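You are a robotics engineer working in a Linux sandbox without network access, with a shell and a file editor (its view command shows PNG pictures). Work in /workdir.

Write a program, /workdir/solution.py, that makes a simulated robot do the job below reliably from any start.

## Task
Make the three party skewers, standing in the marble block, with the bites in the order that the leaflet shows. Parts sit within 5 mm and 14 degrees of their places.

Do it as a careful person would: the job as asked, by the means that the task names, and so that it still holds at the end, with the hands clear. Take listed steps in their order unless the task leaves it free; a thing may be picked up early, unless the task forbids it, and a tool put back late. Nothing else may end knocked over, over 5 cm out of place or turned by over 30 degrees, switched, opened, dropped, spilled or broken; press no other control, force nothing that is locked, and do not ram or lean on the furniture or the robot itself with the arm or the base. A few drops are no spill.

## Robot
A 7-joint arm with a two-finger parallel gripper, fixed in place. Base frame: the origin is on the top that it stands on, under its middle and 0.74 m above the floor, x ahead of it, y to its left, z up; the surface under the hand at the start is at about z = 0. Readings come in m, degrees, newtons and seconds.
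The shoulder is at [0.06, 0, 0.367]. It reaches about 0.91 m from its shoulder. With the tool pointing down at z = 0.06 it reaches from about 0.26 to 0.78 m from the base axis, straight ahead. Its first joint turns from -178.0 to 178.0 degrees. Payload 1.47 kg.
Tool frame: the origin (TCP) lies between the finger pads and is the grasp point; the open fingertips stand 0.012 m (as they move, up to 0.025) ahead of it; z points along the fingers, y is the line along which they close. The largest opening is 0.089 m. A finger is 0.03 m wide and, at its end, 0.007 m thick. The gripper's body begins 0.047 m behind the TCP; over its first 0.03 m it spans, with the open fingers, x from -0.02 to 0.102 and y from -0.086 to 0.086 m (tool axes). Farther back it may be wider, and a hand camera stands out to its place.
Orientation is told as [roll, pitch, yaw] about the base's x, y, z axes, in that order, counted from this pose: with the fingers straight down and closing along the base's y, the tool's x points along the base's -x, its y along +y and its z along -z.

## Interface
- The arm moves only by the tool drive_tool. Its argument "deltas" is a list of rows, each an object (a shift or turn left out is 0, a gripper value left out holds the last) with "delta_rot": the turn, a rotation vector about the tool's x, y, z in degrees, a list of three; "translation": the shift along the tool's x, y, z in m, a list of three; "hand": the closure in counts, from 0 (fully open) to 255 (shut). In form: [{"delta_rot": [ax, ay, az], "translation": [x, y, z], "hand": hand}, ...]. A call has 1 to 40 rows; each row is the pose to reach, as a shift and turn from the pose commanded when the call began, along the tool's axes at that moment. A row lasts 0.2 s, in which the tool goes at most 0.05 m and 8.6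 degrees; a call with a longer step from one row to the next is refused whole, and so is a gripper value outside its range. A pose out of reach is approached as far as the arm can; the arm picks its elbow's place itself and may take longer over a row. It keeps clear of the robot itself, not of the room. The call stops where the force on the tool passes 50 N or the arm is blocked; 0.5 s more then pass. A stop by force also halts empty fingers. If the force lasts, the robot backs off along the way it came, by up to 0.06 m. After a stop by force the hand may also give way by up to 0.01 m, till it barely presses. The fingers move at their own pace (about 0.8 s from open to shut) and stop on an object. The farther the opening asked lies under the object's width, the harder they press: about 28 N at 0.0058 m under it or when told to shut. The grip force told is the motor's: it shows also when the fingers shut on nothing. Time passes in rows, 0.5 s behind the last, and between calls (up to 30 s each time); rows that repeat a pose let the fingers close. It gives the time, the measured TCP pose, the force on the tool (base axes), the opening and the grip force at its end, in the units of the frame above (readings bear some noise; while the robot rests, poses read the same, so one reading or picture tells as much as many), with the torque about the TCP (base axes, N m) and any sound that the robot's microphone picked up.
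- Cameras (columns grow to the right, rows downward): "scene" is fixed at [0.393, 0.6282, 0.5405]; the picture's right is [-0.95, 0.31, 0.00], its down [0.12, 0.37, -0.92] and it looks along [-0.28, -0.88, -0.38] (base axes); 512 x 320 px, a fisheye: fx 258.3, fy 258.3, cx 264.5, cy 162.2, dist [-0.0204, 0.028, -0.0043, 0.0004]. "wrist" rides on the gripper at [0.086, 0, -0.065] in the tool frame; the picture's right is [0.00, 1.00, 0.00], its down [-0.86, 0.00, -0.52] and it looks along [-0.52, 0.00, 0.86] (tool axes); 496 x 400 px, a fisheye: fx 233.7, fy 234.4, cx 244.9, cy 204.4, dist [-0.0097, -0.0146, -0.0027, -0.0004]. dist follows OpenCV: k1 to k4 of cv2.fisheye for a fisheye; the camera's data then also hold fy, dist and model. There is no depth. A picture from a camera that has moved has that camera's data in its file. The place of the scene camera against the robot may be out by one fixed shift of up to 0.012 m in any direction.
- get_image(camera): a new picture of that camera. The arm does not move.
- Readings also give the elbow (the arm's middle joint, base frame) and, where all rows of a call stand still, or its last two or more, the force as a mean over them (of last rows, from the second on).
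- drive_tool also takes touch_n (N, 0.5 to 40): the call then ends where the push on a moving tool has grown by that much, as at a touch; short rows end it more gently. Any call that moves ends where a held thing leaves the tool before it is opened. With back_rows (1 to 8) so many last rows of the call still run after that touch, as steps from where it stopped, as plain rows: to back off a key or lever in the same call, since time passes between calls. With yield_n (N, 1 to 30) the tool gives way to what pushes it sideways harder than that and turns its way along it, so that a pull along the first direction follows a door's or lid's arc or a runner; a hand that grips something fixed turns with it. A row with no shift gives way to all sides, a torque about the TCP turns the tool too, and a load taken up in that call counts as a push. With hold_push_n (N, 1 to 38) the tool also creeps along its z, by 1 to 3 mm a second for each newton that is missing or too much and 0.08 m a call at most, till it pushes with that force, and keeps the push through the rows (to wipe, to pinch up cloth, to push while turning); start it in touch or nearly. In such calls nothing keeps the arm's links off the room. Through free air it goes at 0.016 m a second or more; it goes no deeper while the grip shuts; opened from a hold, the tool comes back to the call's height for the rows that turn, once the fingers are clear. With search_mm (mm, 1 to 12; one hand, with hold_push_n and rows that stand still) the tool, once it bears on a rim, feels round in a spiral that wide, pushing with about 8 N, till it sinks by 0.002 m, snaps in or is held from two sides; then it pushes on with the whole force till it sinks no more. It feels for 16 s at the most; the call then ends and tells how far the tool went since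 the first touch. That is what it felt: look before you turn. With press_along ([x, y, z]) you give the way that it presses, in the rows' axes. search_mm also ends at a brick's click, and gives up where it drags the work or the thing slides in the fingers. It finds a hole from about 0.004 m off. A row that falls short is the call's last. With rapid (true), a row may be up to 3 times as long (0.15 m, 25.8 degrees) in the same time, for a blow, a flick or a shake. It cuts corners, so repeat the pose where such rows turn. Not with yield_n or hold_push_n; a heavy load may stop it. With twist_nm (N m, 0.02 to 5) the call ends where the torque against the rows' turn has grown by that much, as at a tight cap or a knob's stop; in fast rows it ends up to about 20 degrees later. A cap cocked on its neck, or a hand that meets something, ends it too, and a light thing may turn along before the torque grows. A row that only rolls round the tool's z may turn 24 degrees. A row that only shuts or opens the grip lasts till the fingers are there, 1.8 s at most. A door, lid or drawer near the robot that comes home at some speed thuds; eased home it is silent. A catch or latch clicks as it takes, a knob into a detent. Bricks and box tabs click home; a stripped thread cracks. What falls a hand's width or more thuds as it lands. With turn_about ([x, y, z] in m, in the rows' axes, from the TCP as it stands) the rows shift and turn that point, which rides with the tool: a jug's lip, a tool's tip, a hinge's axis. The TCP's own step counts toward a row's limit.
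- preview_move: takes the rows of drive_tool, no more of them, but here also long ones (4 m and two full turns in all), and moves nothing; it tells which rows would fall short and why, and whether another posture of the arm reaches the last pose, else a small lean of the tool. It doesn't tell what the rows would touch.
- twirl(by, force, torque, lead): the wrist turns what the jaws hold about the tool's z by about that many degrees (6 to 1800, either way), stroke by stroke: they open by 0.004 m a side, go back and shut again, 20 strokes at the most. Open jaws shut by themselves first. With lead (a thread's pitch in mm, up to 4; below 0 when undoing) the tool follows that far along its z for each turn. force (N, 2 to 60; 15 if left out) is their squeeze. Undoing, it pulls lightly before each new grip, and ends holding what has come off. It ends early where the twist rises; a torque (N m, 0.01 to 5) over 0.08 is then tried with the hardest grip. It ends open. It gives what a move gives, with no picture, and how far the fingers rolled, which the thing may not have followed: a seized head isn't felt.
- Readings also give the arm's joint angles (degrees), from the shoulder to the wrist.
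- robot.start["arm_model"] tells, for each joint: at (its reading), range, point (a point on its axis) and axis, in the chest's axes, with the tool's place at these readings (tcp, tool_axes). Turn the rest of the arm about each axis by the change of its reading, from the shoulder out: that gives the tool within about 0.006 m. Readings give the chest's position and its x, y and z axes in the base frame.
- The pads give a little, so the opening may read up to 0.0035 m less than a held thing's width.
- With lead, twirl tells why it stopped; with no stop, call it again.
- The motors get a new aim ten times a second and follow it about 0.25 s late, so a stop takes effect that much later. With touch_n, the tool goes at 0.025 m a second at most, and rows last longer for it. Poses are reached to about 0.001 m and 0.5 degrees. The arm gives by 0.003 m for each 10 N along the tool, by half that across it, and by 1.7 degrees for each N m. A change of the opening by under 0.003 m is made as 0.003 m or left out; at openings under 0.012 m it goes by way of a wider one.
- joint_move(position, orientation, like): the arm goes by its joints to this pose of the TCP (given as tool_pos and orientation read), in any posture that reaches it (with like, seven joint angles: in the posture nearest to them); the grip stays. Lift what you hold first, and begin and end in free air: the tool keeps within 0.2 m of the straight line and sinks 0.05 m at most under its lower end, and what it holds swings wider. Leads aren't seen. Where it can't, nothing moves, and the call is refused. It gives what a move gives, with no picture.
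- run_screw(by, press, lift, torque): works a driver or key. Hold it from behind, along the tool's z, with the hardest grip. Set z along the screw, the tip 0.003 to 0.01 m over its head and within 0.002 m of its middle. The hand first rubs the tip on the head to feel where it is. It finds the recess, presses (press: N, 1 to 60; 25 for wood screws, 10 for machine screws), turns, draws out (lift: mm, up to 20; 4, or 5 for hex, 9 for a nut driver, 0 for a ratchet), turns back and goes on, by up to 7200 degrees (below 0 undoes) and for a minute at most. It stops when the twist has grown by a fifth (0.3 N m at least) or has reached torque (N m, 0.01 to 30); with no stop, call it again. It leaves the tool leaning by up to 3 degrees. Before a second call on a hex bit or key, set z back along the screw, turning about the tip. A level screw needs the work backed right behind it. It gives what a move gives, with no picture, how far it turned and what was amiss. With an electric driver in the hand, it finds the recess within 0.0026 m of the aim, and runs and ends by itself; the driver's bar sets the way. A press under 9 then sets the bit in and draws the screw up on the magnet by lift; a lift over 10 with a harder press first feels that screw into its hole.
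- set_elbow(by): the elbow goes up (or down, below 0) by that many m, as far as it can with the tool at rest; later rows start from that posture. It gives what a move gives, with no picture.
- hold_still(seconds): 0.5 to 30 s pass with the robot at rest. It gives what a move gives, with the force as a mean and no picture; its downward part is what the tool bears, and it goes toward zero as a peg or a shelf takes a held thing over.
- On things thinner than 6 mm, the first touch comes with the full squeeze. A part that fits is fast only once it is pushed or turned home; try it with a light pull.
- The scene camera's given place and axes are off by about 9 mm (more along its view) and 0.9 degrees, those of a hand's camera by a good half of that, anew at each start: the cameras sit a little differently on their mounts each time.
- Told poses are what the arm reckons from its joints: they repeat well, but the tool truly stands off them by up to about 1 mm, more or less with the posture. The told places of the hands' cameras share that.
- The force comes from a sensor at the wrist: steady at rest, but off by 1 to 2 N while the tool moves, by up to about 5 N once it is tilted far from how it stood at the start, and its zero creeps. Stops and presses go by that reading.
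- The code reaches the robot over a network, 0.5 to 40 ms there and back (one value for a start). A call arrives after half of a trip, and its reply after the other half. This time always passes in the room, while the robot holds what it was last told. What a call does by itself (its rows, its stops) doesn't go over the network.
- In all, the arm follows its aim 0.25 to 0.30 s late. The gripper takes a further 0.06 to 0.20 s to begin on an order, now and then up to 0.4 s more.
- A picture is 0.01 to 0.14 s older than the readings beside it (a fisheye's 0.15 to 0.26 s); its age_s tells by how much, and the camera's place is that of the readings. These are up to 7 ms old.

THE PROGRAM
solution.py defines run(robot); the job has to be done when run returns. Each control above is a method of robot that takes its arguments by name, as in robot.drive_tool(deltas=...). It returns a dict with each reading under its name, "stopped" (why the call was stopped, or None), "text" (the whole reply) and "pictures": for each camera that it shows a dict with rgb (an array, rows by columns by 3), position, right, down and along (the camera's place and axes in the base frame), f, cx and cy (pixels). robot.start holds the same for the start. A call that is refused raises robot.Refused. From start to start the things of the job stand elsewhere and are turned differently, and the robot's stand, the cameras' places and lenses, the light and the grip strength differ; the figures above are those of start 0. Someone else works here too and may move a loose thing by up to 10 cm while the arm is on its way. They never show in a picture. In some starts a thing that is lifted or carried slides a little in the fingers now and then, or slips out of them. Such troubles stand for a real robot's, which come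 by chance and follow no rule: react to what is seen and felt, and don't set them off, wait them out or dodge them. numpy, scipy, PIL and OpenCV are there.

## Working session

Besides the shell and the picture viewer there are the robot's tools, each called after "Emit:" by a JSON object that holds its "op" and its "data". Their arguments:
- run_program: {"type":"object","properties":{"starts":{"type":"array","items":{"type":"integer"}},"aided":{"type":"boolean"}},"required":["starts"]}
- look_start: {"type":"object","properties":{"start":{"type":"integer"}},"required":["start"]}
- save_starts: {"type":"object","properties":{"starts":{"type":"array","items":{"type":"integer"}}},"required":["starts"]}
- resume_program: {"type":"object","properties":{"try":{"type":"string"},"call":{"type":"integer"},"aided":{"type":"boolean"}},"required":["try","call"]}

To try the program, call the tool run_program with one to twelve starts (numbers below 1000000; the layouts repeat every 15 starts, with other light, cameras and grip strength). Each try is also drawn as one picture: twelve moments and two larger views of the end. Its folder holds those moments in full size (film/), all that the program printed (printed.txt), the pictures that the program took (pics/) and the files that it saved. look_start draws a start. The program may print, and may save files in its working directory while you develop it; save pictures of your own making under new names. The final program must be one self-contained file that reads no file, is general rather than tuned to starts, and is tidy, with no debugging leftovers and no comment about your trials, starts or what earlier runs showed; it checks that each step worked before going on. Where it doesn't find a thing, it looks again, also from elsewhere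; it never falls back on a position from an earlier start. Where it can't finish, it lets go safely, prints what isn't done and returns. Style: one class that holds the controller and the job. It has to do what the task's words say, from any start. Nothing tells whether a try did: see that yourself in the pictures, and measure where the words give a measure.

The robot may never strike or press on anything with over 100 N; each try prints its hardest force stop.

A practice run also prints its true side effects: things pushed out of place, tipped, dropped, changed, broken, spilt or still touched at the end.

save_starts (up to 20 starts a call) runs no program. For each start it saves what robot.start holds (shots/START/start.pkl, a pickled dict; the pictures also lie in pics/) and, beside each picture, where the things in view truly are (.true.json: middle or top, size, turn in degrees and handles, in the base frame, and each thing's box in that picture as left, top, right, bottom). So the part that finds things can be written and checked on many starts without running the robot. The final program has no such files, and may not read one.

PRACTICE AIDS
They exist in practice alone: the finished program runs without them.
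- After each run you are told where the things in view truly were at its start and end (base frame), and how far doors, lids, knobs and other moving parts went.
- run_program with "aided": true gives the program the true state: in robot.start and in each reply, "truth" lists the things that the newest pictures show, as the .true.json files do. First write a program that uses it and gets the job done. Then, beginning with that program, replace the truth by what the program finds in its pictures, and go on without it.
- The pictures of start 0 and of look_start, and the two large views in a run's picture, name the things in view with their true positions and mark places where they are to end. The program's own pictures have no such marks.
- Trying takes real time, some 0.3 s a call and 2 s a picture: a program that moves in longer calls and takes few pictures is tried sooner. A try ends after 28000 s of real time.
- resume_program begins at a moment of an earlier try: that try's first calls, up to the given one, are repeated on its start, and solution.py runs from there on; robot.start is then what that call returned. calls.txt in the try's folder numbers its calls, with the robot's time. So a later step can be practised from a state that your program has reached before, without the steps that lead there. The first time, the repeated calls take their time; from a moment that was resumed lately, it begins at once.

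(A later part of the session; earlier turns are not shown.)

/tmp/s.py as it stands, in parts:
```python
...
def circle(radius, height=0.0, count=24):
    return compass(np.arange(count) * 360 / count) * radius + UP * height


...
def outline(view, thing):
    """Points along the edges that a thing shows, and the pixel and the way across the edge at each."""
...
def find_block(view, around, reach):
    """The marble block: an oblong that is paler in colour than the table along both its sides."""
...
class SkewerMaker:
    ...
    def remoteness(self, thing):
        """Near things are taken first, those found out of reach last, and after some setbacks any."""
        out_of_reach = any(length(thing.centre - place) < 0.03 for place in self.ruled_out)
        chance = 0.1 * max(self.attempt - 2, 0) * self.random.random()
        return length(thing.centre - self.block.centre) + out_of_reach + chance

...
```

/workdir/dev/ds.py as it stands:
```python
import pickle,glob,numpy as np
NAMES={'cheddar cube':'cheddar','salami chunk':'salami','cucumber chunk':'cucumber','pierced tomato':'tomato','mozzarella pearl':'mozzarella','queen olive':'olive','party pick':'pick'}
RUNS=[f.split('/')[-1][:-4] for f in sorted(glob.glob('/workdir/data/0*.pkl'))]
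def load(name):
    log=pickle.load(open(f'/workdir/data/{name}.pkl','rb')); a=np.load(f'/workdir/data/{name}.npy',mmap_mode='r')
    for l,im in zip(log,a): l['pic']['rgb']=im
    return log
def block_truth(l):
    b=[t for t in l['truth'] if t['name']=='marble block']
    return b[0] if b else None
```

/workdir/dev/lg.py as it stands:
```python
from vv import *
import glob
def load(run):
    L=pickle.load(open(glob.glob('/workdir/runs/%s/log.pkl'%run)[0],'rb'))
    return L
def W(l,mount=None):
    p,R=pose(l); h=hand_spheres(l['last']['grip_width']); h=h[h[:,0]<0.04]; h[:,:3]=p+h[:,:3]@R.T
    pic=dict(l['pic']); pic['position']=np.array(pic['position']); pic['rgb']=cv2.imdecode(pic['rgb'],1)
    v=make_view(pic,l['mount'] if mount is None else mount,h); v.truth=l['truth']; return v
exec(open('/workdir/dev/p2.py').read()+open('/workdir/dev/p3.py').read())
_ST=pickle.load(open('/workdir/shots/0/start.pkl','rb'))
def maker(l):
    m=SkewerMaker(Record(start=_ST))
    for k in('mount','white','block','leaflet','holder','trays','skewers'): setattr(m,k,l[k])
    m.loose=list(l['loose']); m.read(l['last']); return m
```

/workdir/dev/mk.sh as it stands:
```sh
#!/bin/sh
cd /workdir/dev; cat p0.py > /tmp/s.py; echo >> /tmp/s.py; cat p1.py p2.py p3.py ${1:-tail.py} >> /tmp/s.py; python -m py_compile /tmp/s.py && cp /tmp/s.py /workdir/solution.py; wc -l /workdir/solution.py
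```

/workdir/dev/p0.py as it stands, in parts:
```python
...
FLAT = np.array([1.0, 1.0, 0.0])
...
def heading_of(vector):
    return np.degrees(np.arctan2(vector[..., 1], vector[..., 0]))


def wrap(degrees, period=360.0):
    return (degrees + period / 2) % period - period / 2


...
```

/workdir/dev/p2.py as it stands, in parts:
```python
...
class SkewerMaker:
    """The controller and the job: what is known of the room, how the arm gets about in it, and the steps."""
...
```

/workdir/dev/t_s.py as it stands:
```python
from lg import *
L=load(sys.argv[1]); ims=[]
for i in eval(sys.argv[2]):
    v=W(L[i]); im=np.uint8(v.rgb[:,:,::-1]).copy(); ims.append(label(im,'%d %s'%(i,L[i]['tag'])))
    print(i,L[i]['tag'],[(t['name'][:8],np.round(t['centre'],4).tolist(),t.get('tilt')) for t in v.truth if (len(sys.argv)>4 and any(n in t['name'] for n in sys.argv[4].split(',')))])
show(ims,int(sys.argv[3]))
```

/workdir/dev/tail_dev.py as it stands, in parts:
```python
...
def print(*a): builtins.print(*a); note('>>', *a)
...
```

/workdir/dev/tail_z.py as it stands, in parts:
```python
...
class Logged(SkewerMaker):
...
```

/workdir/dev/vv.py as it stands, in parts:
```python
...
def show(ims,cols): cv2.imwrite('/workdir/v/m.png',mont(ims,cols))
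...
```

```bash
cd /workdir/dev; diff tail_dev.py tail_z.py
```

```text
87a88,118
> _survey=Logged.survey
> def survey(self):
>     _survey(self)
>     rnd=np.random.default_rng(int(abs(self.robot.start['pictures']['wrist']['rgb'].astype(int).sum())))
>     for gap,kind in zip((-1,1),rnd.choice(list(COLOURS),2,replace=False)):
>         kind=str(kind)
>         while True:
>             along,across=gap*rnd.uniform(10,60),rnd.uniform(-17,17)
>             if min(np.hypot(along-h,across) for h in(-70,0,70))>(27 if SIZES[kind][1]<0.017 else 31): break
>         def put():
>             self.take(kind,1); held=self.held
>             axes=self.block.frame@attitude(np.arange(0,360,15),held.tilt); c=self.block.centre+self.block.frame@[along/1000,across/1000,BLOCK_TOP+SIZES[kind][1]/2]
>             cost,J=self.rate(c-axes@held.grip,axes,UP*0.06,hand_spheres(self.opening+0.014)); b=(cost+rnd.uniform(0,2,24)).argmin()
>             self.plan_set_down=lambda: Record(centre=c,axes=axes[b],joints=J[b])
>             try: self.set_down()
>             finally: del self.plan_set_down
>             self.let_go_at=None; note('  PUT',kind,round(along),round(across),c)
>             self.loose.append(Record(kind=kind,centre=c,frame=axes[b]@held.in_hand,likeness=0.9,support=0.9))
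>         self.persist(3,put)
>     self.loose=[t for t in self.loose if t.kind=='pick' or t.centre[2]<0.035]
> Logged.survey=survey
> _pp=Logged.plan_push
> def plan_push(self,bite,side):
>     p=_pp(self,bite,side); note('  PUSH',bite.kind,mm((bite.centre-self.block.centre)@self.block.frame),p and (mm(p.stroke@self.block.frame),'rise',mm(p.rise@self.block.frame),round(p.cost))); return p
> Logged.plan_push=plan_push
> _pg=Logged.plan_grasp
> def plan_grasp(self,t,*a):
>     if t.centre[2]>0.035 and t.kind!='pick' and sys._getframe(1).f_code.co_name=='take': note('  ONBLOCK',t.kind,mm((t.centre-self.block.centre)@self.block.frame))
>     return _pg(self,t,*a)
> Logged.plan_grasp=plan_grasp
> 
```

```bash
cd /workdir/dev; sed "s/zip((-1,1),rnd.choice(list(COLOURS),2,replace=False))/zip(rnd.permutation([-1,1]),('olive','tomato'))/; s/^    self.loose=\[t for t in self.loose if t.kind=='pick' or t.centre\[2\]<0.035\]//; s/rnd.uniform(10,60),rnd.uniform(-17,17)/rnd.uniform(20,50),rnd.uniform(-14,14)/" tail_z.py > tail_v.py; cat >> tail_v.py <<'E'
Logged.remoteness=lambda self,t: SkewerMaker.remoteness(self,t)+0.5*(t.kind!='pick' and t.centre[2]>0.035)
E
./mk.sh tail_v.py
```

```text
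1810 /workdir/solution.py
```

Emit:
{"op": "run_program", "data": {"starts": [35,39,40,42], "aided": true}}

```text
start 35: the program ran to its end; ended at 774 s after 536 calls; force stops 0; side effects: none; picture: runs/053_start35/film.png
truly, at the start (base frame, m): marble block middle [0.471, -0.07, 0.016], turned -44.0 degrees; party pick middle [0.317, 0.216, 0.074], turned -41.0 degrees; cucumber chunk middle [0.249, 0.049, 0.012], turned -41.0 degrees; mozzarella pearl middle [0.636, -0.289, 0.015], turned -42.0 degrees; pierced tomato middle [0.685, -0.333, 0.016], turned -42.0 degrees; queen olive middle [0.587, -0.245, 0.015], turned -42.0 degrees; party pick middle [0.362, 0.177, 0.074], turned -41.0 degrees; salami chunk middle [0.298, 0.006, 0.012], turned -41.0 degrees; cheddar cube middle [0.2, 0.093, 0.014], turned -41.0 degrees; cucumber chunk middle [0.355, 0.069, 0.012], turned -41.0 degrees; pierced tomato middle [0.648, -0.178, 0.016], turned -42.0 degrees; party pick middle [0.407, 0.137, 0.074], turned -41.0 degrees; cheddar cube middle [0.305, 0.113, 0.014], turned -41.0 degrees; salami chunk middle [0.256, 0.157, 0.012], turned -41.0 degrees; mozzarella pearl middle [0.746, -0.266, 0.015], turned -42.0 degrees; queen olive middle [0.697, -0.222, 0.015], turned -42.0 degrees
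truly, at the end (base frame, m): marble block middle [0.471, -0.07, 0.016], turned -44.0 degrees; cucumber chunk middle [0.471, -0.069, 0.092], turned -11.0 degrees; mozzarella pearl middle [0.42, -0.02, 0.075], turned -134.0 degrees; pierced tomato middle [0.42, -0.021, 0.098], turned -115.0 degrees; queen olive middle [0.521, -0.118, 0.117], turned -109.0 degrees; party pick middle [0.471, -0.07, 0.078], turned -114.0 degrees; salami chunk middle [0.471, -0.07, 0.056], turned 73.0 degrees; cheddar cube middle [0.47, -0.069, 0.074], turned 47.0 degrees; cucumber chunk middle [0.421, -0.021, 0.056], turned 38.0 degrees; pierced tomato middle [0.471, -0.069, 0.112], turned 158.0 degrees; party pick middle [0.42, -0.021, 0.078], turned -101.0 degrees; cheddar cube middle [0.521, -0.118, 0.058], turned 46.0 degrees; salami chunk middle [0.521, -0.118, 0.076], turned -145.0 degrees; mozzarella pearl middle [0.521, -0.118, 0.095], turned -141.0 degrees; queen olive middle [0.42, -0.021, 0.12], turned -84.0 degrees; pick tray middle [0.295, 0.102, 0.009], turned -41.0 degrees
Setback: the tomato lay too close to the skewers
Setback: the olive lay too close to the skewers
Skewer 1: cucumber, mozzarella, tomato, olive
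Skewer 2: salami, cheddar, cucumber, tomato
Skewer 3: cheddar, salami, mozzarella, olive

start 39: the program ran to its end; ended at 933 s after 646 calls; force stops 0; side effects: none; picture: runs/053_start39/film.png
truly, at the start (base frame, m): marble block middle [0.438, -0.062, 0.016], turned -61.0 degrees; party pick middle [0.311, 0.236, 0.074], turned -44.0 degrees; cucumber chunk middle [0.235, 0.072, 0.012], turned -44.0 degrees; mozzarella pearl middle [0.611, -0.258, 0.015], turned -47.0 degrees; pierced tomato middle [0.657, -0.306, 0.016], turned -47.0 degrees; queen olive middle [0.566, -0.21, 0.015], turned -47.0 degrees; party pick middle [0.354, 0.194, 0.074], turned -44.0 degrees; salami chunk middle [0.283, 0.026, 0.012], turned -44.0 degrees; cheddar cube middle [0.188, 0.118, 0.014], turned -44.0 degrees; cucumber chunk middle [0.342, 0.087, 0.012], turned -44.0 degrees; pierced tomato middle [0.631, -0.148, 0.016], turned -47.0 degrees; party pick middle [0.397, 0.152, 0.074], turned -44.0 degrees; cheddar cube middle [0.295, 0.133, 0.014], turned -44.0 degrees; salami chunk middle [0.247, 0.179, 0.012], turned -44.0 degrees; mozzarella pearl middle [0.722, -0.244, 0.015], turned -47.0 degrees; queen olive middle [0.676, -0.196, 0.015], turned -47.0 degrees
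truly, at the end (base frame, m): marble block middle [0.438, -0.062, 0.016], turned -61.0 degrees; party pick middle [0.472, -0.124, 0.078], turned -46.0 degrees; cucumber chunk middle [0.438, -0.062, 0.092], turned -32.0 degrees; mozzarella pearl middle [0.404, -0.001, 0.075], turned -143.0 degrees; pierced tomato middle [0.404, -0.001, 0.098], turned -124.0 degrees; queen olive middle [0.472, -0.124, 0.117], turned -143.0 degrees; party pick middle [0.438, -0.062, 0.078], turned -120.0 degrees; salami chunk middle [0.438, -0.062, 0.056], turned 49.0 degrees; cheddar cube middle [0.438, -0.063, 0.074], turned -62.0 degrees; cucumber chunk middle [0.404, -0.001, 0.056], turned 24.0 degrees; pierced tomato middle [0.438, -0.062, 0.112], turned 103.0 degrees; cheddar cube middle [0.472, -0.123, 0.058], turned -62.0 degrees; salami chunk middle [0.471, -0.124, 0.076], turned -133.0 degrees; mozzarella pearl middle [0.472, -0.124, 0.095], turned 42.0 degrees; queen olive middle [0.405, -0.001, 0.12], turned -63.0 degrees; pick tray middle [0.284, 0.123, 0.009], turned -44.0 degrees
Setback: the pick does not go in
Setback: the tomato lay too close to the skewers
Setback: the olive lay too close to the skewers
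Skewer 1: cucumber, mozzarella, tomato, olive
Skewer 2: salami, cheddar, cucumber, tomato
Skewer 3: cheddar, salami, mozzarella, olive

start 40: the program ran to its end; ended at 1136 s after 784 calls; force stops 0; side effects: bite mozzarella0 broken; picture: runs/053_start40/film.png
truly, at the start (base frame, m): marble block middle [0.437, -0.067, 0.016], turned -51.0 degrees; party pick middle [0.301, 0.238, 0.074], turned -48.0 degrees; cucumber chunk middle [0.214, 0.08, 0.012], turned -48.0 degrees; mozzarella pearl middle [0.61, -0.267, 0.015], turned -46.0 degrees; pierced tomato middle [0.656, -0.315, 0.016], turned -46.0 degrees; queen olive middle [0.565, -0.219, 0.015], turned -46.0 degrees; party pick middle [0.341, 0.193, 0.074], turned -48.0 degrees; salami chunk middle [0.258, 0.031, 0.012], turned -48.0 degrees; cheddar cube middle [0.17, 0.129, 0.014], turned -48.0 degrees; cucumber chunk middle [0.322, 0.088, 0.012], turned -48.0 degrees; pierced tomato middle [0.63, -0.157, 0.016], turned -46.0 degrees; party pick middle [0.381, 0.149, 0.074], turned -48.0 degrees; cheddar cube middle [0.278, 0.137, 0.014], turned -48.0 degrees; salami chunk middle [0.234, 0.186, 0.012], turned -48.0 degrees; mozzarella pearl middle [0.721, -0.253, 0.015], turned -46.0 degrees; queen olive middle [0.675, -0.205, 0.015], turned -46.0 degrees
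truly, at the end (base frame, m): marble block middle [0.437, -0.067, 0.016], turned -51.0 degrees; party pick middle [0.481, -0.121, 0.078], turned -70.0 degrees; cucumber chunk middle [0.437, -0.067, 0.092], turned -39.0 degrees; mozzarella pearl middle [0.393, -0.012, 0.075], turned -129.0 degrees; pierced tomato middle [0.393, -0.012, 0.098], turned -127.0 degrees; queen olive middle [0.481, -0.121, 0.117], turned 62.0 degrees; party pick middle [0.437, -0.067, 0.078], turned -105.0 degrees; salami chunk middle [0.436, -0.067, 0.056], turned -31.0 degrees; cheddar cube middle [0.437, -0.067, 0.074], turned -51.0 degrees; cucumber chunk middle [0.392, -0.013, 0.056], turned 28.0 degrees; pierced tomato middle [0.437, -0.067, 0.112], turned -119.0 degrees; cheddar cube middle [0.481, -0.121, 0.058], turned -50.0 degrees; salami chunk middle [0.481, -0.12, 0.076], turned -128.0 degrees; mozzarella pearl middle [0.481, -0.122, 0.095], turned 142.0 degrees; queen olive middle [0.393, -0.012, 0.12], turned -66.0 degrees; pick tray middle [0.266, 0.127, 0.009], turned -48.0 degrees
Setback: the salami is not where it was
Setback: the mozzarella is not in the fingers
Setback: the mozzarella is not in the fingers
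Setback: the mozzarella is not in the fingers
Setback: the mozzarella is not in the fingers
Setback: the mozzarella is not in the fingers
Setback: the tomato lay too close to the skewers
Setback: the olive lay too close to the skewers
Skewer 1: cucumber, mozzarella, tomato, olive
Skewer 2: salami, cheddar, cucumber, tomato
Skewer 3: cheddar, salami, mozzarella, olive

start 42: the program ran to its end; ended at 147 s after 101 calls; force stops 0; side effects: none; picture: runs/053_start42/film.png
truly, at the start (base frame, m): marble block middle [0.279, -0.334, 0.016], turned -102.0 degrees; party pick middle [0.401, -0.035, 0.074], turned -90.0 degrees; cucumber chunk middle [0.231, -0.095, 0.012], turned -90.0 degrees; mozzarella pearl middle [0.243, -0.626, 0.015], turned -85.0 degrees; pierced tomato middle [0.249, -0.691, 0.016], turned -85.0 degrees; queen olive middle [0.237, -0.56, 0.015], turned -85.0 degrees; salami chunk middle [0.231, -0.161, 0.012], turned -90.0 degrees; cheddar cube middle [0.231, -0.029, 0.014], turned -90.0 degrees; cucumber chunk middle [0.316, -0.161, 0.012], turned -90.0 degrees; pierced tomato middle [0.327, -0.552, 0.016], turned -85.0 degrees; cheddar cube middle [0.316, -0.095, 0.014], turned -90.0 degrees; salami chunk middle [0.316, -0.029, 0.012], turned -90.0 degrees; mozzarella pearl middle [0.338, -0.684, 0.015], turned -85.0 degrees; queen olive middle [0.333, -0.618, 0.015], turned -85.0 degrees
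truly, at the end (base frame, m): marble block middle [0.279, -0.334, 0.016], turned -102.0 degrees; party pick middle [0.401, -0.035, 0.074], turned -90.0 degrees; cucumber chunk middle [0.231, -0.095, 0.012], turned -90.0 degrees; queen olive middle [0.237, -0.56, 0.015], turned -85.0 degrees; party pick middle [0.401, -0.095, 0.074], turned -90.0 degrees; salami chunk middle [0.231, -0.161, 0.012], turned -90.0 degrees; cheddar cube middle [0.231, -0.029, 0.014], turned -90.0 degrees; cucumber chunk middle [0.316, -0.161, 0.012], turned -90.0 degrees; pierced tomato middle [0.327, -0.552, 0.016], turned -85.0 degrees; party pick middle [0.401, -0.155, 0.074], turned -90.0 degrees; cheddar cube middle [0.316, -0.095, 0.014], turned -90.0 degrees; salami chunk middle [0.316, -0.029, 0.012], turned -90.0 degrees; queen olive middle [0.333, -0.618, 0.015], turned -85.0 degrees; pick tray middle [0.301, -0.095, 0.009], turned -90.0 degrees; party skewers leaflet middle [0.556, -0.367, 0.133], turned -88.0 degrees; bite tray middle [0.288, -0.622, 0.006], turned -85.0 degrees
Setback: the block is not seen from enough sides
Setback: the block is not seen from enough sides
Setback: the block is not seen from enough sides
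Setback: the block is not seen from enough sides
Not done: the things for the job were not found.
```

```bash
cd /workdir/dev; cp final_044.py ../solution.py; cut -c1-260 ../runs/053_start42/out.txt | head -50; python t_s.py 053_start42 "range(0,8)" 4
```

```text
  look 0 find_kit call 2 t 1.0 J [-96.   3.  -2. 109.   0.  68.  82.]
  look 1 find_kit call 6 t 6.1 J [-54.  -5.   3. 123. -16.  75. 133.]
  look 2 calibrate call 9 t 10.3 J [-57.   8.  -2. 144.   1.  29.  97.]
  look 3 calibrate call 12 t 13.8 J [-35.  32.  -5. 116. -26.  60. 151.]
  look 4 calibrate call 15 t 21.5 J [ -64.   11.    0.  138.   24.   37. -126.]
  look 5 calibrate call 18 t 24.8 J [-56.   9.   1. 142.  -1.  29. -77.]
  look 6 calibrate call 21 t 27.9 J [-37.  20.  -3. 129. -29.  47. -39.]
  look 7 calibrate call 25 t 32.6 J [-53.   3.  -5. 157. -26.   5.  36.]
>> Setback: the block is not seen from enough sides
  look 8 find_kit call 27 t 34.1 J [-53.   3.  -5. 157. -26.   5.  36.]
  look 9 find_kit call 31 t 40.9 J [-59. -22.   0. 146.  16.  40. -42.]
  look 10 calibrate call 34 t 47.0 J [-61.   7.   2. 145.   0.  28.  98.]
  look 11 calibrate call 37 t 50.4 J [-34.  32.  -5. 117. -26.  60. 152.]
  look 12 calibrate call 40 t 58.2 J [ -67.   10.    4.  139.   23.   37. -126.]
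  look 13 calibrate call 43 t 61.5 J [-54.   8.  -0. 143.   0.  28. -77.]
  look 14 calibrate call 46 t 64.6 J [-35.  20.  -4. 130. -29.  47. -39.]
  look 15 calibrate call 50 t 69.2 J [-55.   3.  -2. 157. -27.   6.  36.]
>> Setback: the block is not seen from enough sides
  look 16 find_kit call 52 t 70.7 J [-55.   3.  -2. 157. -27.   6.  36.]
  look 17 find_kit call 56 t 77.3 J [-55. -24.  -1. 147.  14.  40. -39.]
  look 18 calibrate call 59 t 83.2 J [-59.   7.   1. 145.  -0.  28.  98.]
  look 19 calibrate call 62 t 86.6 J [-35.  31.  -4. 117. -26.  60. 152.]
  look 20 calibrate call 65 t 94.4 J [ -64.   10.    1.  139.   24.   37. -127.]
  look 21 calibrate call 68 t 98.0 J [-48.   9.  -5. 142.   2.  29. -64.]
  look 22 calibrate call 71 t 100.9 J [-37.  24.  -4. 122. -22.  53. -33.]
  look 23 calibrate call 74 t 104.4 J [-54.   3.  -4. 158. -22.   5.  29.]
>> Setback: the block is not seen from enough sides
  look 24 find_kit call 76 t 106.0 J [-54.   3.  -4. 158. -22.   5.  29.]
  look 25 find_kit call 80 t 114.1 J [-60. -21.   1. 136.  -7.  72. 140.]
  look 26 find_kit call 83 t 118.9 J [-53. -21.  -2. 145. -18.  40.  43.]
  look 27 calibrate call 86 t 123.6 J [-57.   7.  -1. 145.   0.  28. 114.]
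  look 28 calibrate call 89 t 126.8 J [-35.  32.  -4. 116. -27.  60. 152.]
  look 29 calibrate call 92 t 134.8 J [ -65.   13.    2.  135.   19.   42. -136.]
  look 30 calibrate call 95 t 138.5 J [-50.   9.  -4. 143.   1.  29. -77.]
  look 31 calibrate call 98 t 142.2 J [-48.  33.  -2. 106.  -7.  65. -13.]
  look 32 calibrate call 101 t 146.6 J [-49.   5.  -6. 151. -38.  18.  83.]
>> Setback: the block is not seen from enough sides
>> Not done: the things for the job were not found.
END 146.6 cpu 27.26030102
0 find_kit []
1 find_kit []
2 calibrate []
3 calibrate []
4 calibrate []
5 calibrate []
6 calibrate []
7 calibrate []
```

View /workdir/v/m.png

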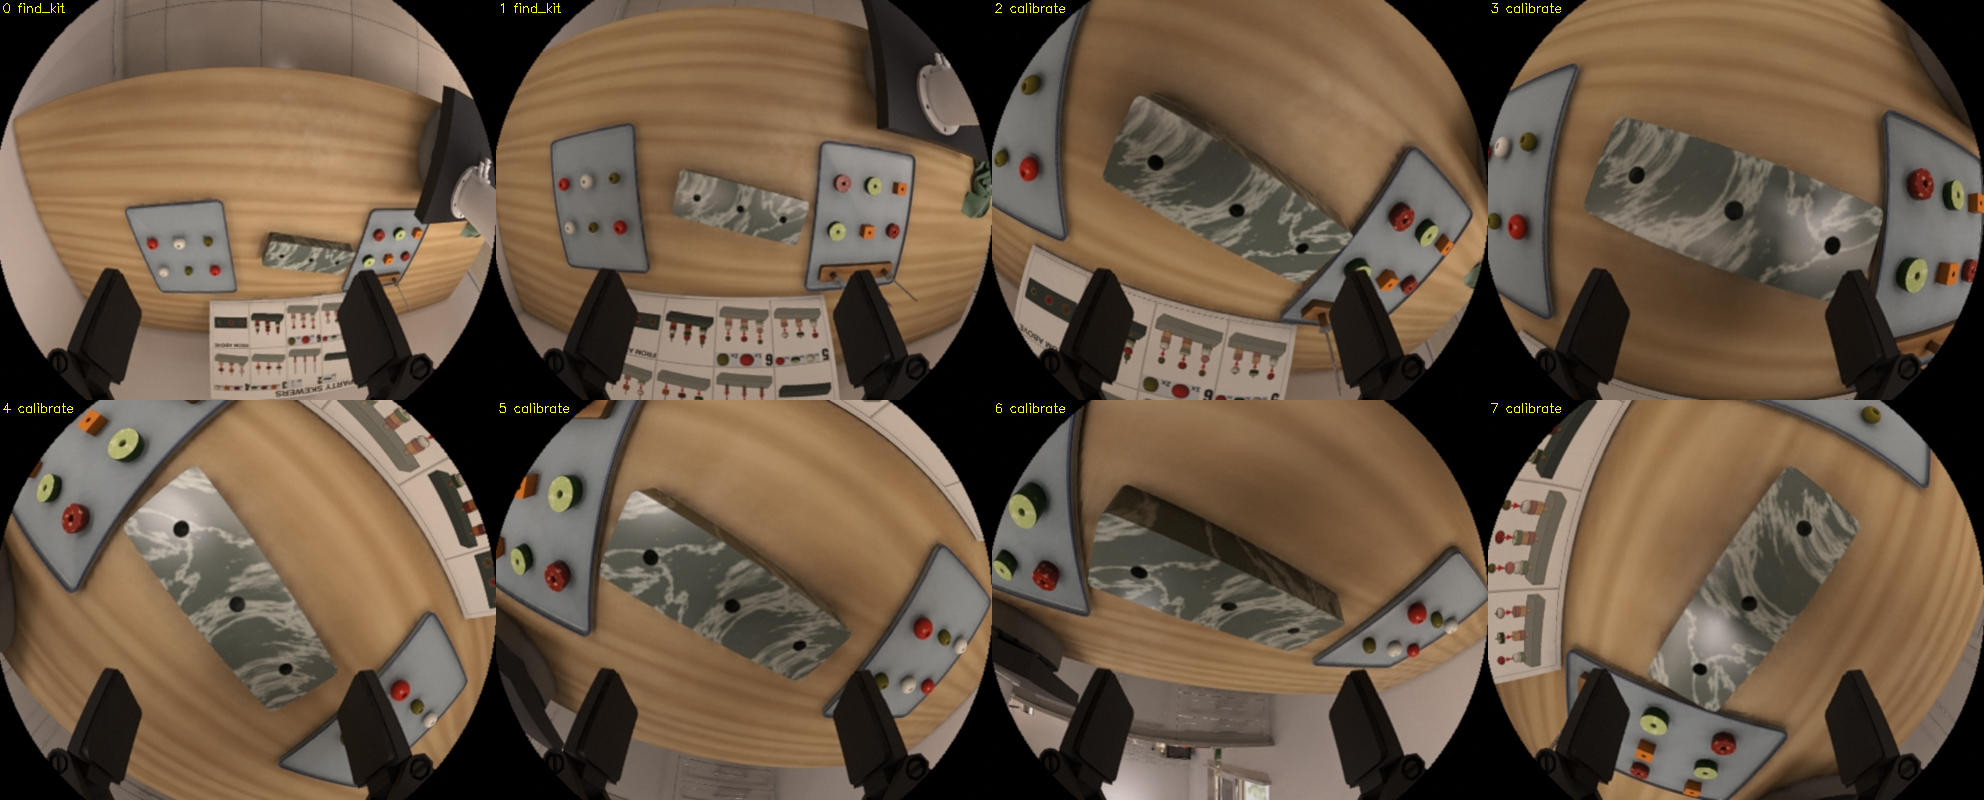

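```bash
cd /workdir/dev; cat > t_q7.py <<'E'
from lg import *
L=load(sys.argv[1]); ims=[]
for i in eval(sys.argv[2]):
    l=L[i]; v=W(l); t=[t for t in l['truth'] if 'block' in t['name']][0]
    b=find_block(v,l['block'].centre if l['block'] else np.array(t['centre']),0.12)
    print(i,l['tag'],'sup %.2f'%b.support,'err',np.round((b.centre-np.array(t['centre'])*FLAT)*1000,1),round(wrap(heading_of(b.frame[:,0])-t['yaw'],180),1), l['pic'].get('age_s'),[round(l['pic'][k],1) for k in('f','fy','cx','cy')])
    im=cv2.resize(np.uint8(v.rgb[:,:,::-1]),None,fx=2,fy=2)
    for p in outline(v,b)[1]: cv2.circle(im,tuple(np.int32(2*p+0.5).tolist()),1,(0,255,255),-1)
    ims.append(im)
if len(sys.argv)>3: show(ims[:4],2)
E
python t_q7.py 053_start42 "range(1,16)" s;
```

```text
1 find_kit sup 0.51 err [-0.2 -4.9 14.4] -0.1 0.242 [233.7, 234.4, 244.9, 204.4]
2 calibrate sup 0.36 err [  3.5 -15.4   4.8] -0.1 0.248 [233.7, 234.4, 244.9, 204.4]
3 calibrate sup 0.28 err [ -8.2 -21.2  -4.8] 0.1 0.245 [233.7, 234.4, 244.9, 204.4]
4 calibrate sup 0.37 err [ 1.1  8.  14.7] 0.4 0.247 [233.7, 234.4, 244.9, 204.4]
5 calibrate sup 0.34 err [-7.1 -1.4  5.8] 0.1 0.226 [233.7, 234.4, 244.9, 204.4]
6 calibrate sup 0.61 err [13.  10.3 12.8] -0.0 0.239 [233.7, 234.4, 244.9, 204.4]
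7 calibrate sup 0.27 err [ -9.4 -11.   -3.1] 0.0 0.248 [233.7, 234.4, 244.9, 204.4]
8 find_kit sup 0.27 err [ -9.2 -11.2  -2.7] -0.0 0.232 [233.7, 234.4, 244.9, 204.4]
9 find_kit sup 0.59 err [ 1.3  4.4 14.5] -0.0 0.24 [233.7, 234.4, 244.9, 204.4]
10 calibrate sup 0.36 err [  2.9 -16.    4.7] 0.0 0.226 [233.7, 234.4, 244.9, 204.4]
11 calibrate sup 0.28 err [  5.4 -16.9   5.9] 0.2 0.239 [233.7, 234.4, 244.9, 204.4]
12 calibrate sup 0.34 err [ 0.8  7.7 13.8] 0.3 0.254 [233.7, 234.4, 244.9, 204.4]
13 calibrate sup 0.35 err [-7.  -1.4  5.9] -0.1 0.227 [233.7, 234.4, 244.9, 204.4]
14 calibrate sup 0.66 err [13.3 10.2 13.2] -0.0 0.24 [233.7, 234.4, 244.9, 204.4]
15 calibrate sup 0.26 err [ -9.6 -11.6  -3.5] 0.4 0.226 [233.7, 234.4, 244.9, 204.4]
```

View /workdir/v/m.png

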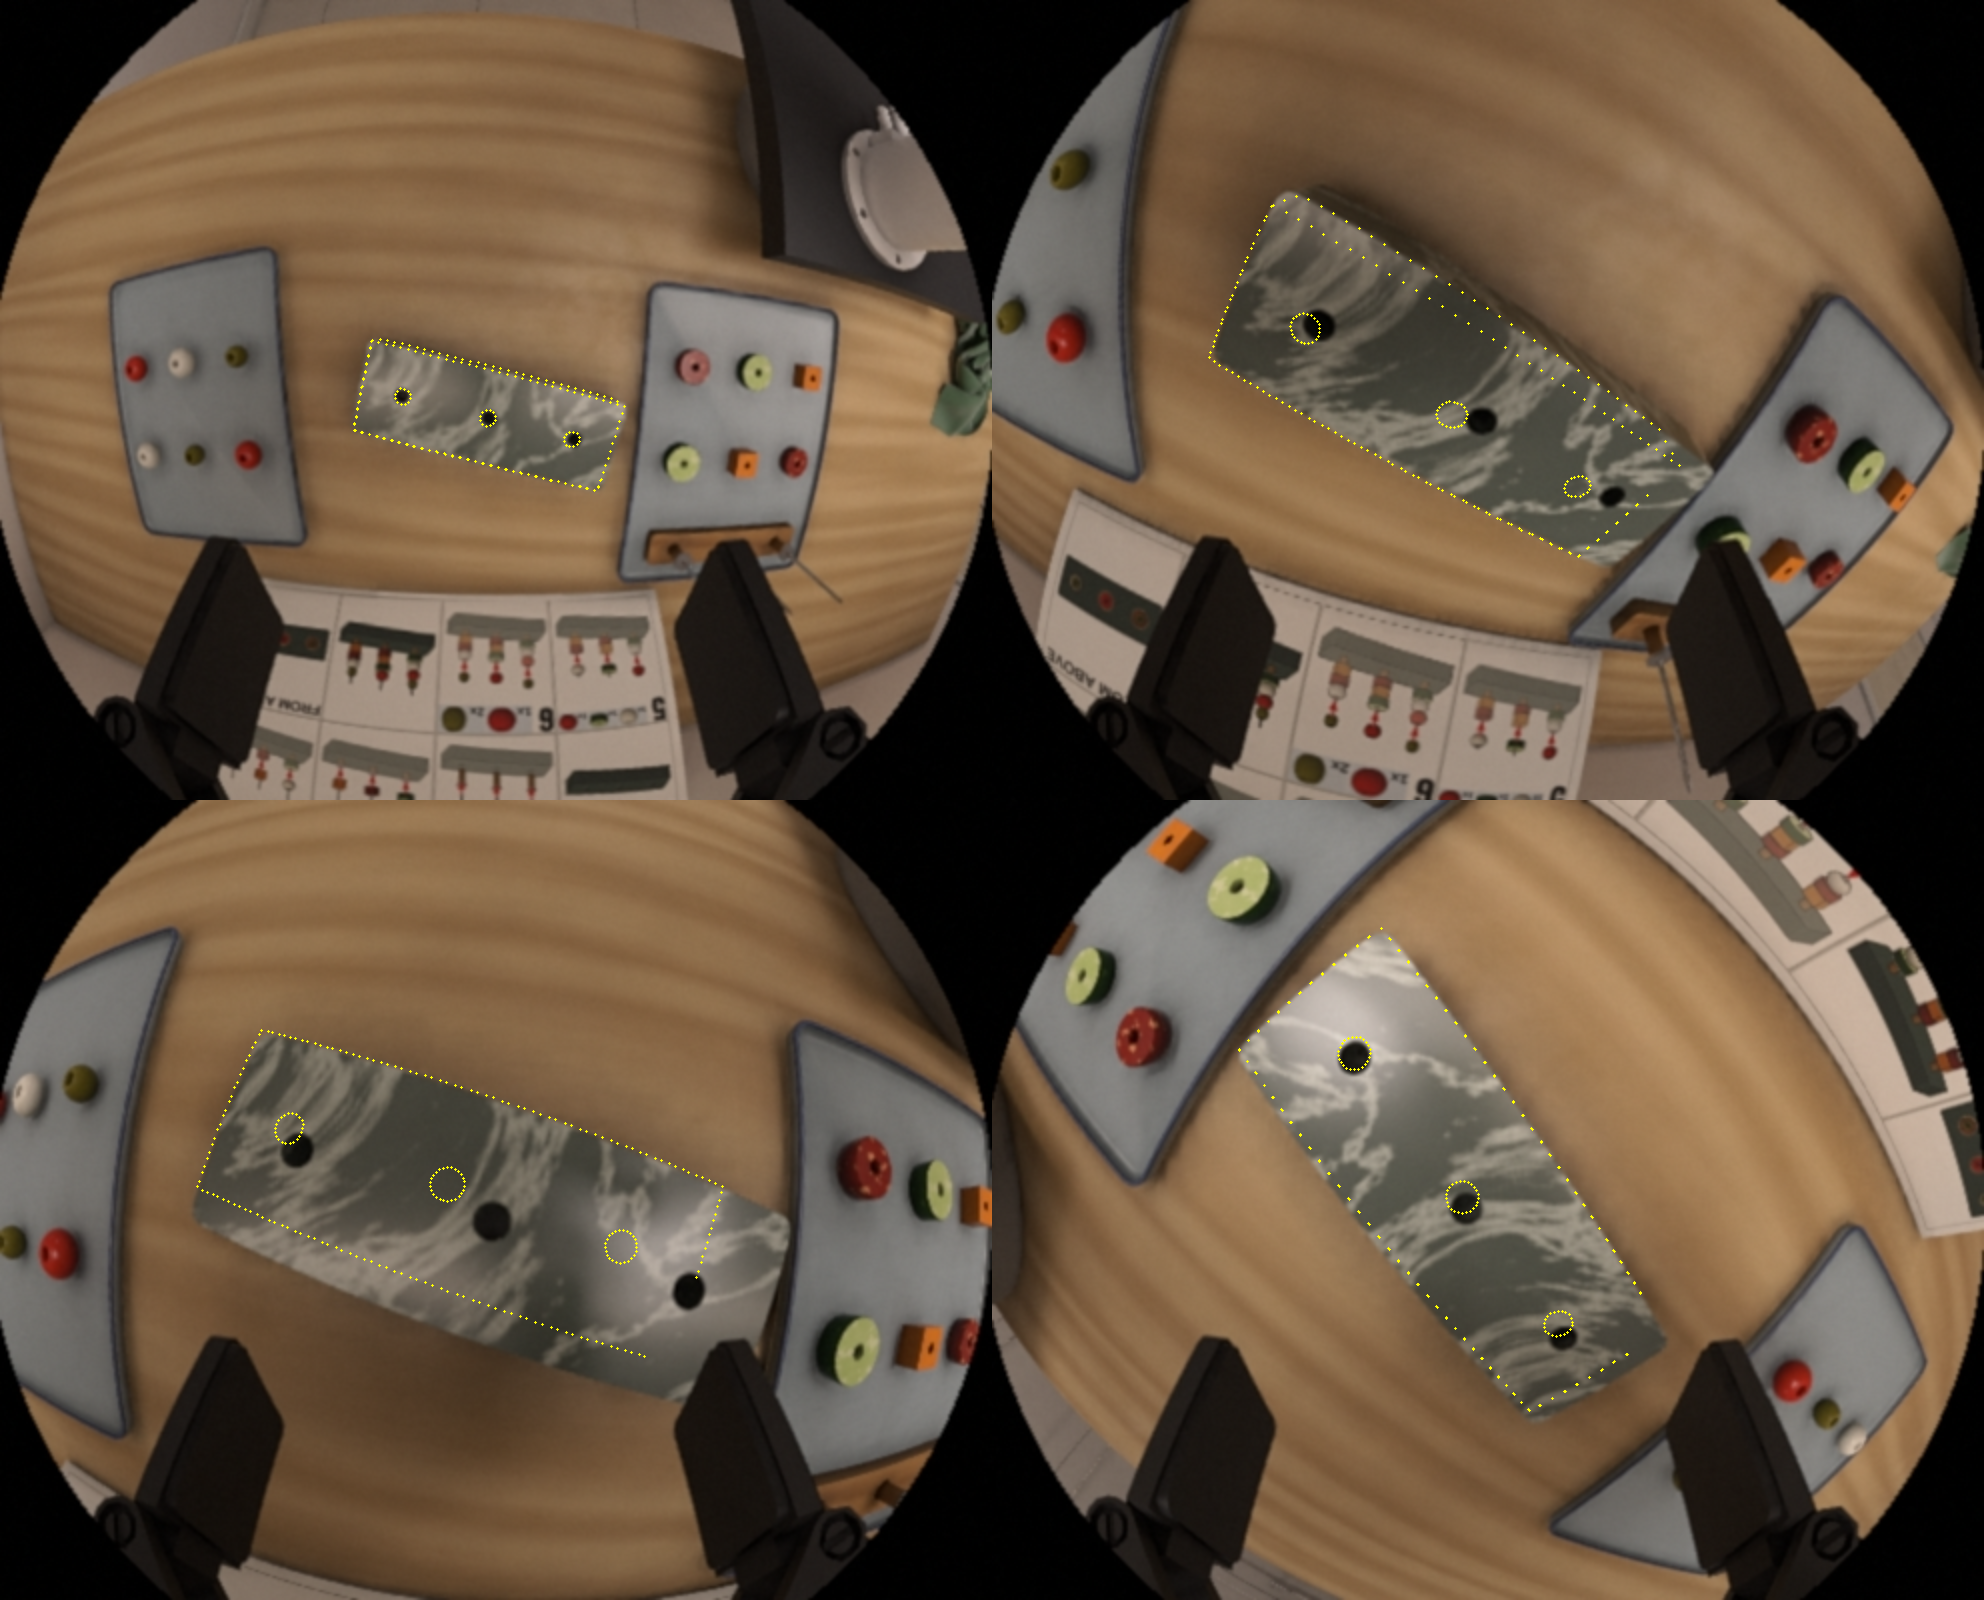

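```bash
cd /workdir/runs; python - <<'E'
import glob,re,numpy as np
M={}
for f in sorted(glob.glob('0[2-5]*_start*/out.txt')):
    ls=[l for l in open(f) if l.startswith('  mount')]
    if len(ls)>=2:
        v=lambda l:np.array([float(x) for x in re.findall(r'-?\d+\.\d*',l)[:6]])
        M[f.split('/')[0].split('start')[1]]=v(ls[0])+v(ls[1])
A=np.array(list(M.values())); print(len(A)); print(A.std(0).round(2), A.mean(0).round(2)); print(np.sort(A[:,2]).round(0)); print(np.abs(A).max(0))
E
cd ../dev; cat t_cal.py; cat vv.py base.py | head -60
```

```text
44
[4.03 3.23 5.82 0.36 0.28 0.3 ] [ 0.82  0.7  -0.92  0.01  0.1   0.07]
[-11. -10.  -9.  -9.  -9.  -8.  -7.  -7.  -6.  -6.  -6.  -5.  -5.  -5.
  -4.  -4.  -4.  -4.  -4.  -3.  -3.  -2.  -1.  -1.  -0.   0.   0.   2.
   2.   2.   2.   2.   4.   4.   4.   4.   6.   6.   7.   7.   7.   8.
   9.  14.]
[12.6   6.2  13.7   0.67  0.76  0.97]
from vv import *
M={}
marks=np.array([[x,y,BLOCK_TOP] for x in(-.09,0,.09) for y in(-.03,.03)])
for r in RUNS:
    log=load(r); L=[l for l in log if l['tag'] in('cal',)]+[log[0]]; L=L[-1:]+L[:-1]; views=[V(l) for l in L]; t0=time.time()
    bt=block_truth(L[0]); S=[]; b=Record(centre=np.array(bt['centre'])*FLAT,frame=turn(UP,bt['yaw']))
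    for v in views:
        n=find_block(v,b.centre,0.1); 
        if n.frame[:,0]@b.frame[:,0]<0: n.frame=n.frame@turn(UP,180)
        b=n; S.append(n)
    s0=[round(s.support,2) for s in S]
    m,res,pl=solve_mount(views,S,marks); views2=[mounted(v,m) for v in views]
    S2=[fit([v],fit([v],Record(kind='block',centre=s.centre*FLAT,frame=s.frame),on_table(0.012,2)),on_table(0.002,1,0.003)) for v,s in zip(views2,S)]
    m2,res2,pl=solve_mount(views2,S2,marks); mt=m+m2; M[r]=mt; bt=block_truth(L[-1])
    print(r[4:],len(L),'sup',min(s0),round(min(s.support for s in S2),2),'m',mt[:3]*1000,np.degrees(mt[3:]),'d',m2[:3]*1000,'res %.2f %.2f'%(res,res2),'blk',(pl[:2]-bt['centre'][:2])*1000,round(wrap(pl[2]-bt['yaw'],180),1),'%.0fs'%(time.time()-t0))
pickle.dump(M,open('/workdir/data/mounts.p','wb'))
import sys; sys.path.insert(0,'/workdir/dev')
exec(open('/workdir/dev/p0.py').read()+open('/workdir/dev/p1.py').read())
from ds import *
from mont import mont
import time
np.set_printoptions(precision=2,suppress=True,linewidth=200)
def pose(l):
    r=l['last']; return np.array(r['tool_pos']),Rotation.from_euler('xyz',r['orientation'],degrees=True).as_matrix()@TOOL_DOWN
def V(l,mount=np.zeros(6)):
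    p,R=pose(l); h=hand_spheres(l['last']['grip_width']); h=h[h[:,0]<0.04]; h[:,:3]=p+h[:,:3]@R.T
    pic=dict(l['pic']); pic['position']=np.array(pic['position']); return make_view(pic,mount,h)
def draw(v,things,scale=1.0,crop=None,mask=False):
    im=np.uint8(v.rgb[:,:,::-1]).copy()
    if mask: im[v.free<.5]=im[v.free<.5]//2+np.uint8([100,0,100])
    o=np.zeros(2)
    if crop is not None:
        o=np.clip(np.int32(project(v,things[0].centre))-crop//2,0,[496-crop,400-crop]); im=im[o[1]:o[1]+crop,o[0]:o[0]+crop]
    im=cv2.resize(im,None,fx=scale,fy=scale,interpolation=cv2.INTER_CUBIC)
    for t,c in zip(things,[(0,255,0)]+[(255,0,255)]*30):
        for p in outline(v,t)[1]: cv2.circle(im,np.int32((p-o+.5)*scale).tolist(),1 if scale>2 else 0,c,-1)
    return im
def label(im,s): cv2.putText(im,s,(2,12),0,0.42,(0,255,255),1); return im
def show(ims,cols): cv2.imwrite('/workdir/v/m.png',mont(ims,cols))
import os
MOUNTS=pickle.load(open('/workdir/data/mounts.p','rb')) if os.path.exists('/workdir/data/mounts.p') else {}
RUNS=[r for r in RUNS if not r.startswith('013')]
def thing_of(t):
    k=NAMES.get(t['name'],'block'); c=np.array(t['centre'],float)
    if k=='block': c=c*FLAT
    elif c[2]<0.02: c[2]=0.004+SIZES[k][1]/2
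    return Record(kind=k,centre=c,frame=turn(UP,t['yaw']))
def nearest(l,kind,p):
    c=[t for t in l['truth'] if NAMES.get(t['name'])==kind]
    return min(c,key=lambda t:length(np.array(t['centre'])-p),default=None)
def pmap(f,items):
    import multiprocessing as mp
    cv2.setNumThreads(1)
    with mp.Pool(2) as p: return p.map(f,items,1)
SEEN=None
import pickle, time
import numpy as np, cv2
from scipy.spatial.transform import Rotation as Rot
R0 = np.diag([-1.0, 1.0, -1.0])
def rpy(o): return Rot.from_euler('xyz', o, degrees=True).as_matrix() @ R0
def pose(yaw, tilt=0.0):
    return Rot.from_euler('z', yaw, degrees=True).as_matrix() @ R0 @ Rot.from_euler('y', tilt, degrees=True).as_matrix()
CAM = np.array([0.086, 0, -0.065])
class Arm:
    def __init__(s, robot):
        s.r = robot; s.last = robot.start; s.log = []; s.hand = 0
    @property
    def p(s): return np.array(s.last['tool_pos'])
    @property
    def R(s): return rpy(s.last['orientation'])
    def go(s, p, R=None, step=0.04, hand=None, hold=1, quiet=False, **kw):
        R = s.R if R is None else R
        d = s.R.T @ (np.array(p) - s.p); w = Rot.from_matrix(s.R.T @ R).as_rotvec(degrees=True)
        n = int(max(1, np.ceil(np.linalg.norm(d) / step), np.ceil(np.linalg.norm(w) / 8)))
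        n = min(n, 40 - hold)
        rows = [dict(translation=(d * k / n).tolist(), delta_rot=(w * k / n).tolist()) for k in list(range(1, n + 1)) + [n] * hold]
```

```bash
cd /workdir/dev; ls; wc -l p0.py p1.py p2.py p3.py; cat mk.sh
```

```text
a1.py
a2.py
base.py
brief.py
cal0.npy
cal1.py
cam.py
col1.py
ds.py
e1.py
e2.py
e3.py
e4.py
e5.py
e6.py
ed.py
final_031.py
final_044.py
kin.py
lg.py
m1.py
m2.py
mk.sh
mont.py
old
p0.py
p1.py
p2.py
p3.py
pack.py
pm.py
pz.sh
rep.py
rep2.py
t1.py
t2.py
t3.py
t_al.py
t_al2.py
t_al3.py
t_al4.py
t_att.py
t_bite.py
t_blk.py
t_block.py
t_bs.py
t_bs2.py
t_cal.py
t_chk.py
t_chk2.py
t_col.py
t_col2.py
t_cov.py
t_det.py
t_drop0.py
t_drop1.py
t_fp.py
t_leaf0.py
t_leaf1.py
t_leaf2.py
t_ln.py
t_map.py
t_mod.py
t_near.py
t_near2.py
t_pg.py
t_pk.py
t_pk2.py
t_pk3.py
t_pl.py
t_plan.py
t_push.py
t_push2.py
t_push3.py
t_q.py
t_q2.py
t_q3.py
t_q4.py
t_q5.py
t_q6.py
t_q7.py
t_s.py
t_s2.py
t_s3.py
t_s4.py
t_show.py
t_slide.py
t_slide2.py
t_st.py
t_tray.py
t_v.py
t_x.py
t_yaw.py
t_yaw2.py
tail.py
tail_dev.py
tail_v.py
tail_w.py
tail_x.py
tail_y.py
tail_z.py
tr.py
vv.py
x_cap.py
x_drop.py
x_leg1.py
x_leg4.py
x_slip.py
x_slow.py
  186 p0.py
  481 p1.py
  429 p2.py
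  590 p3.py
 1686 total
#!/bin/sh
cd /workdir/dev; cat p0.py > /tmp/s.py; echo >> /tmp/s.py; cat p1.py p2.py p3.py ${1:-tail.py} >> /tmp/s.py; python -m py_compile /tmp/s.py && cp /tmp/s.py /workdir/solution.py; wc -l /workdir/solution.py
```

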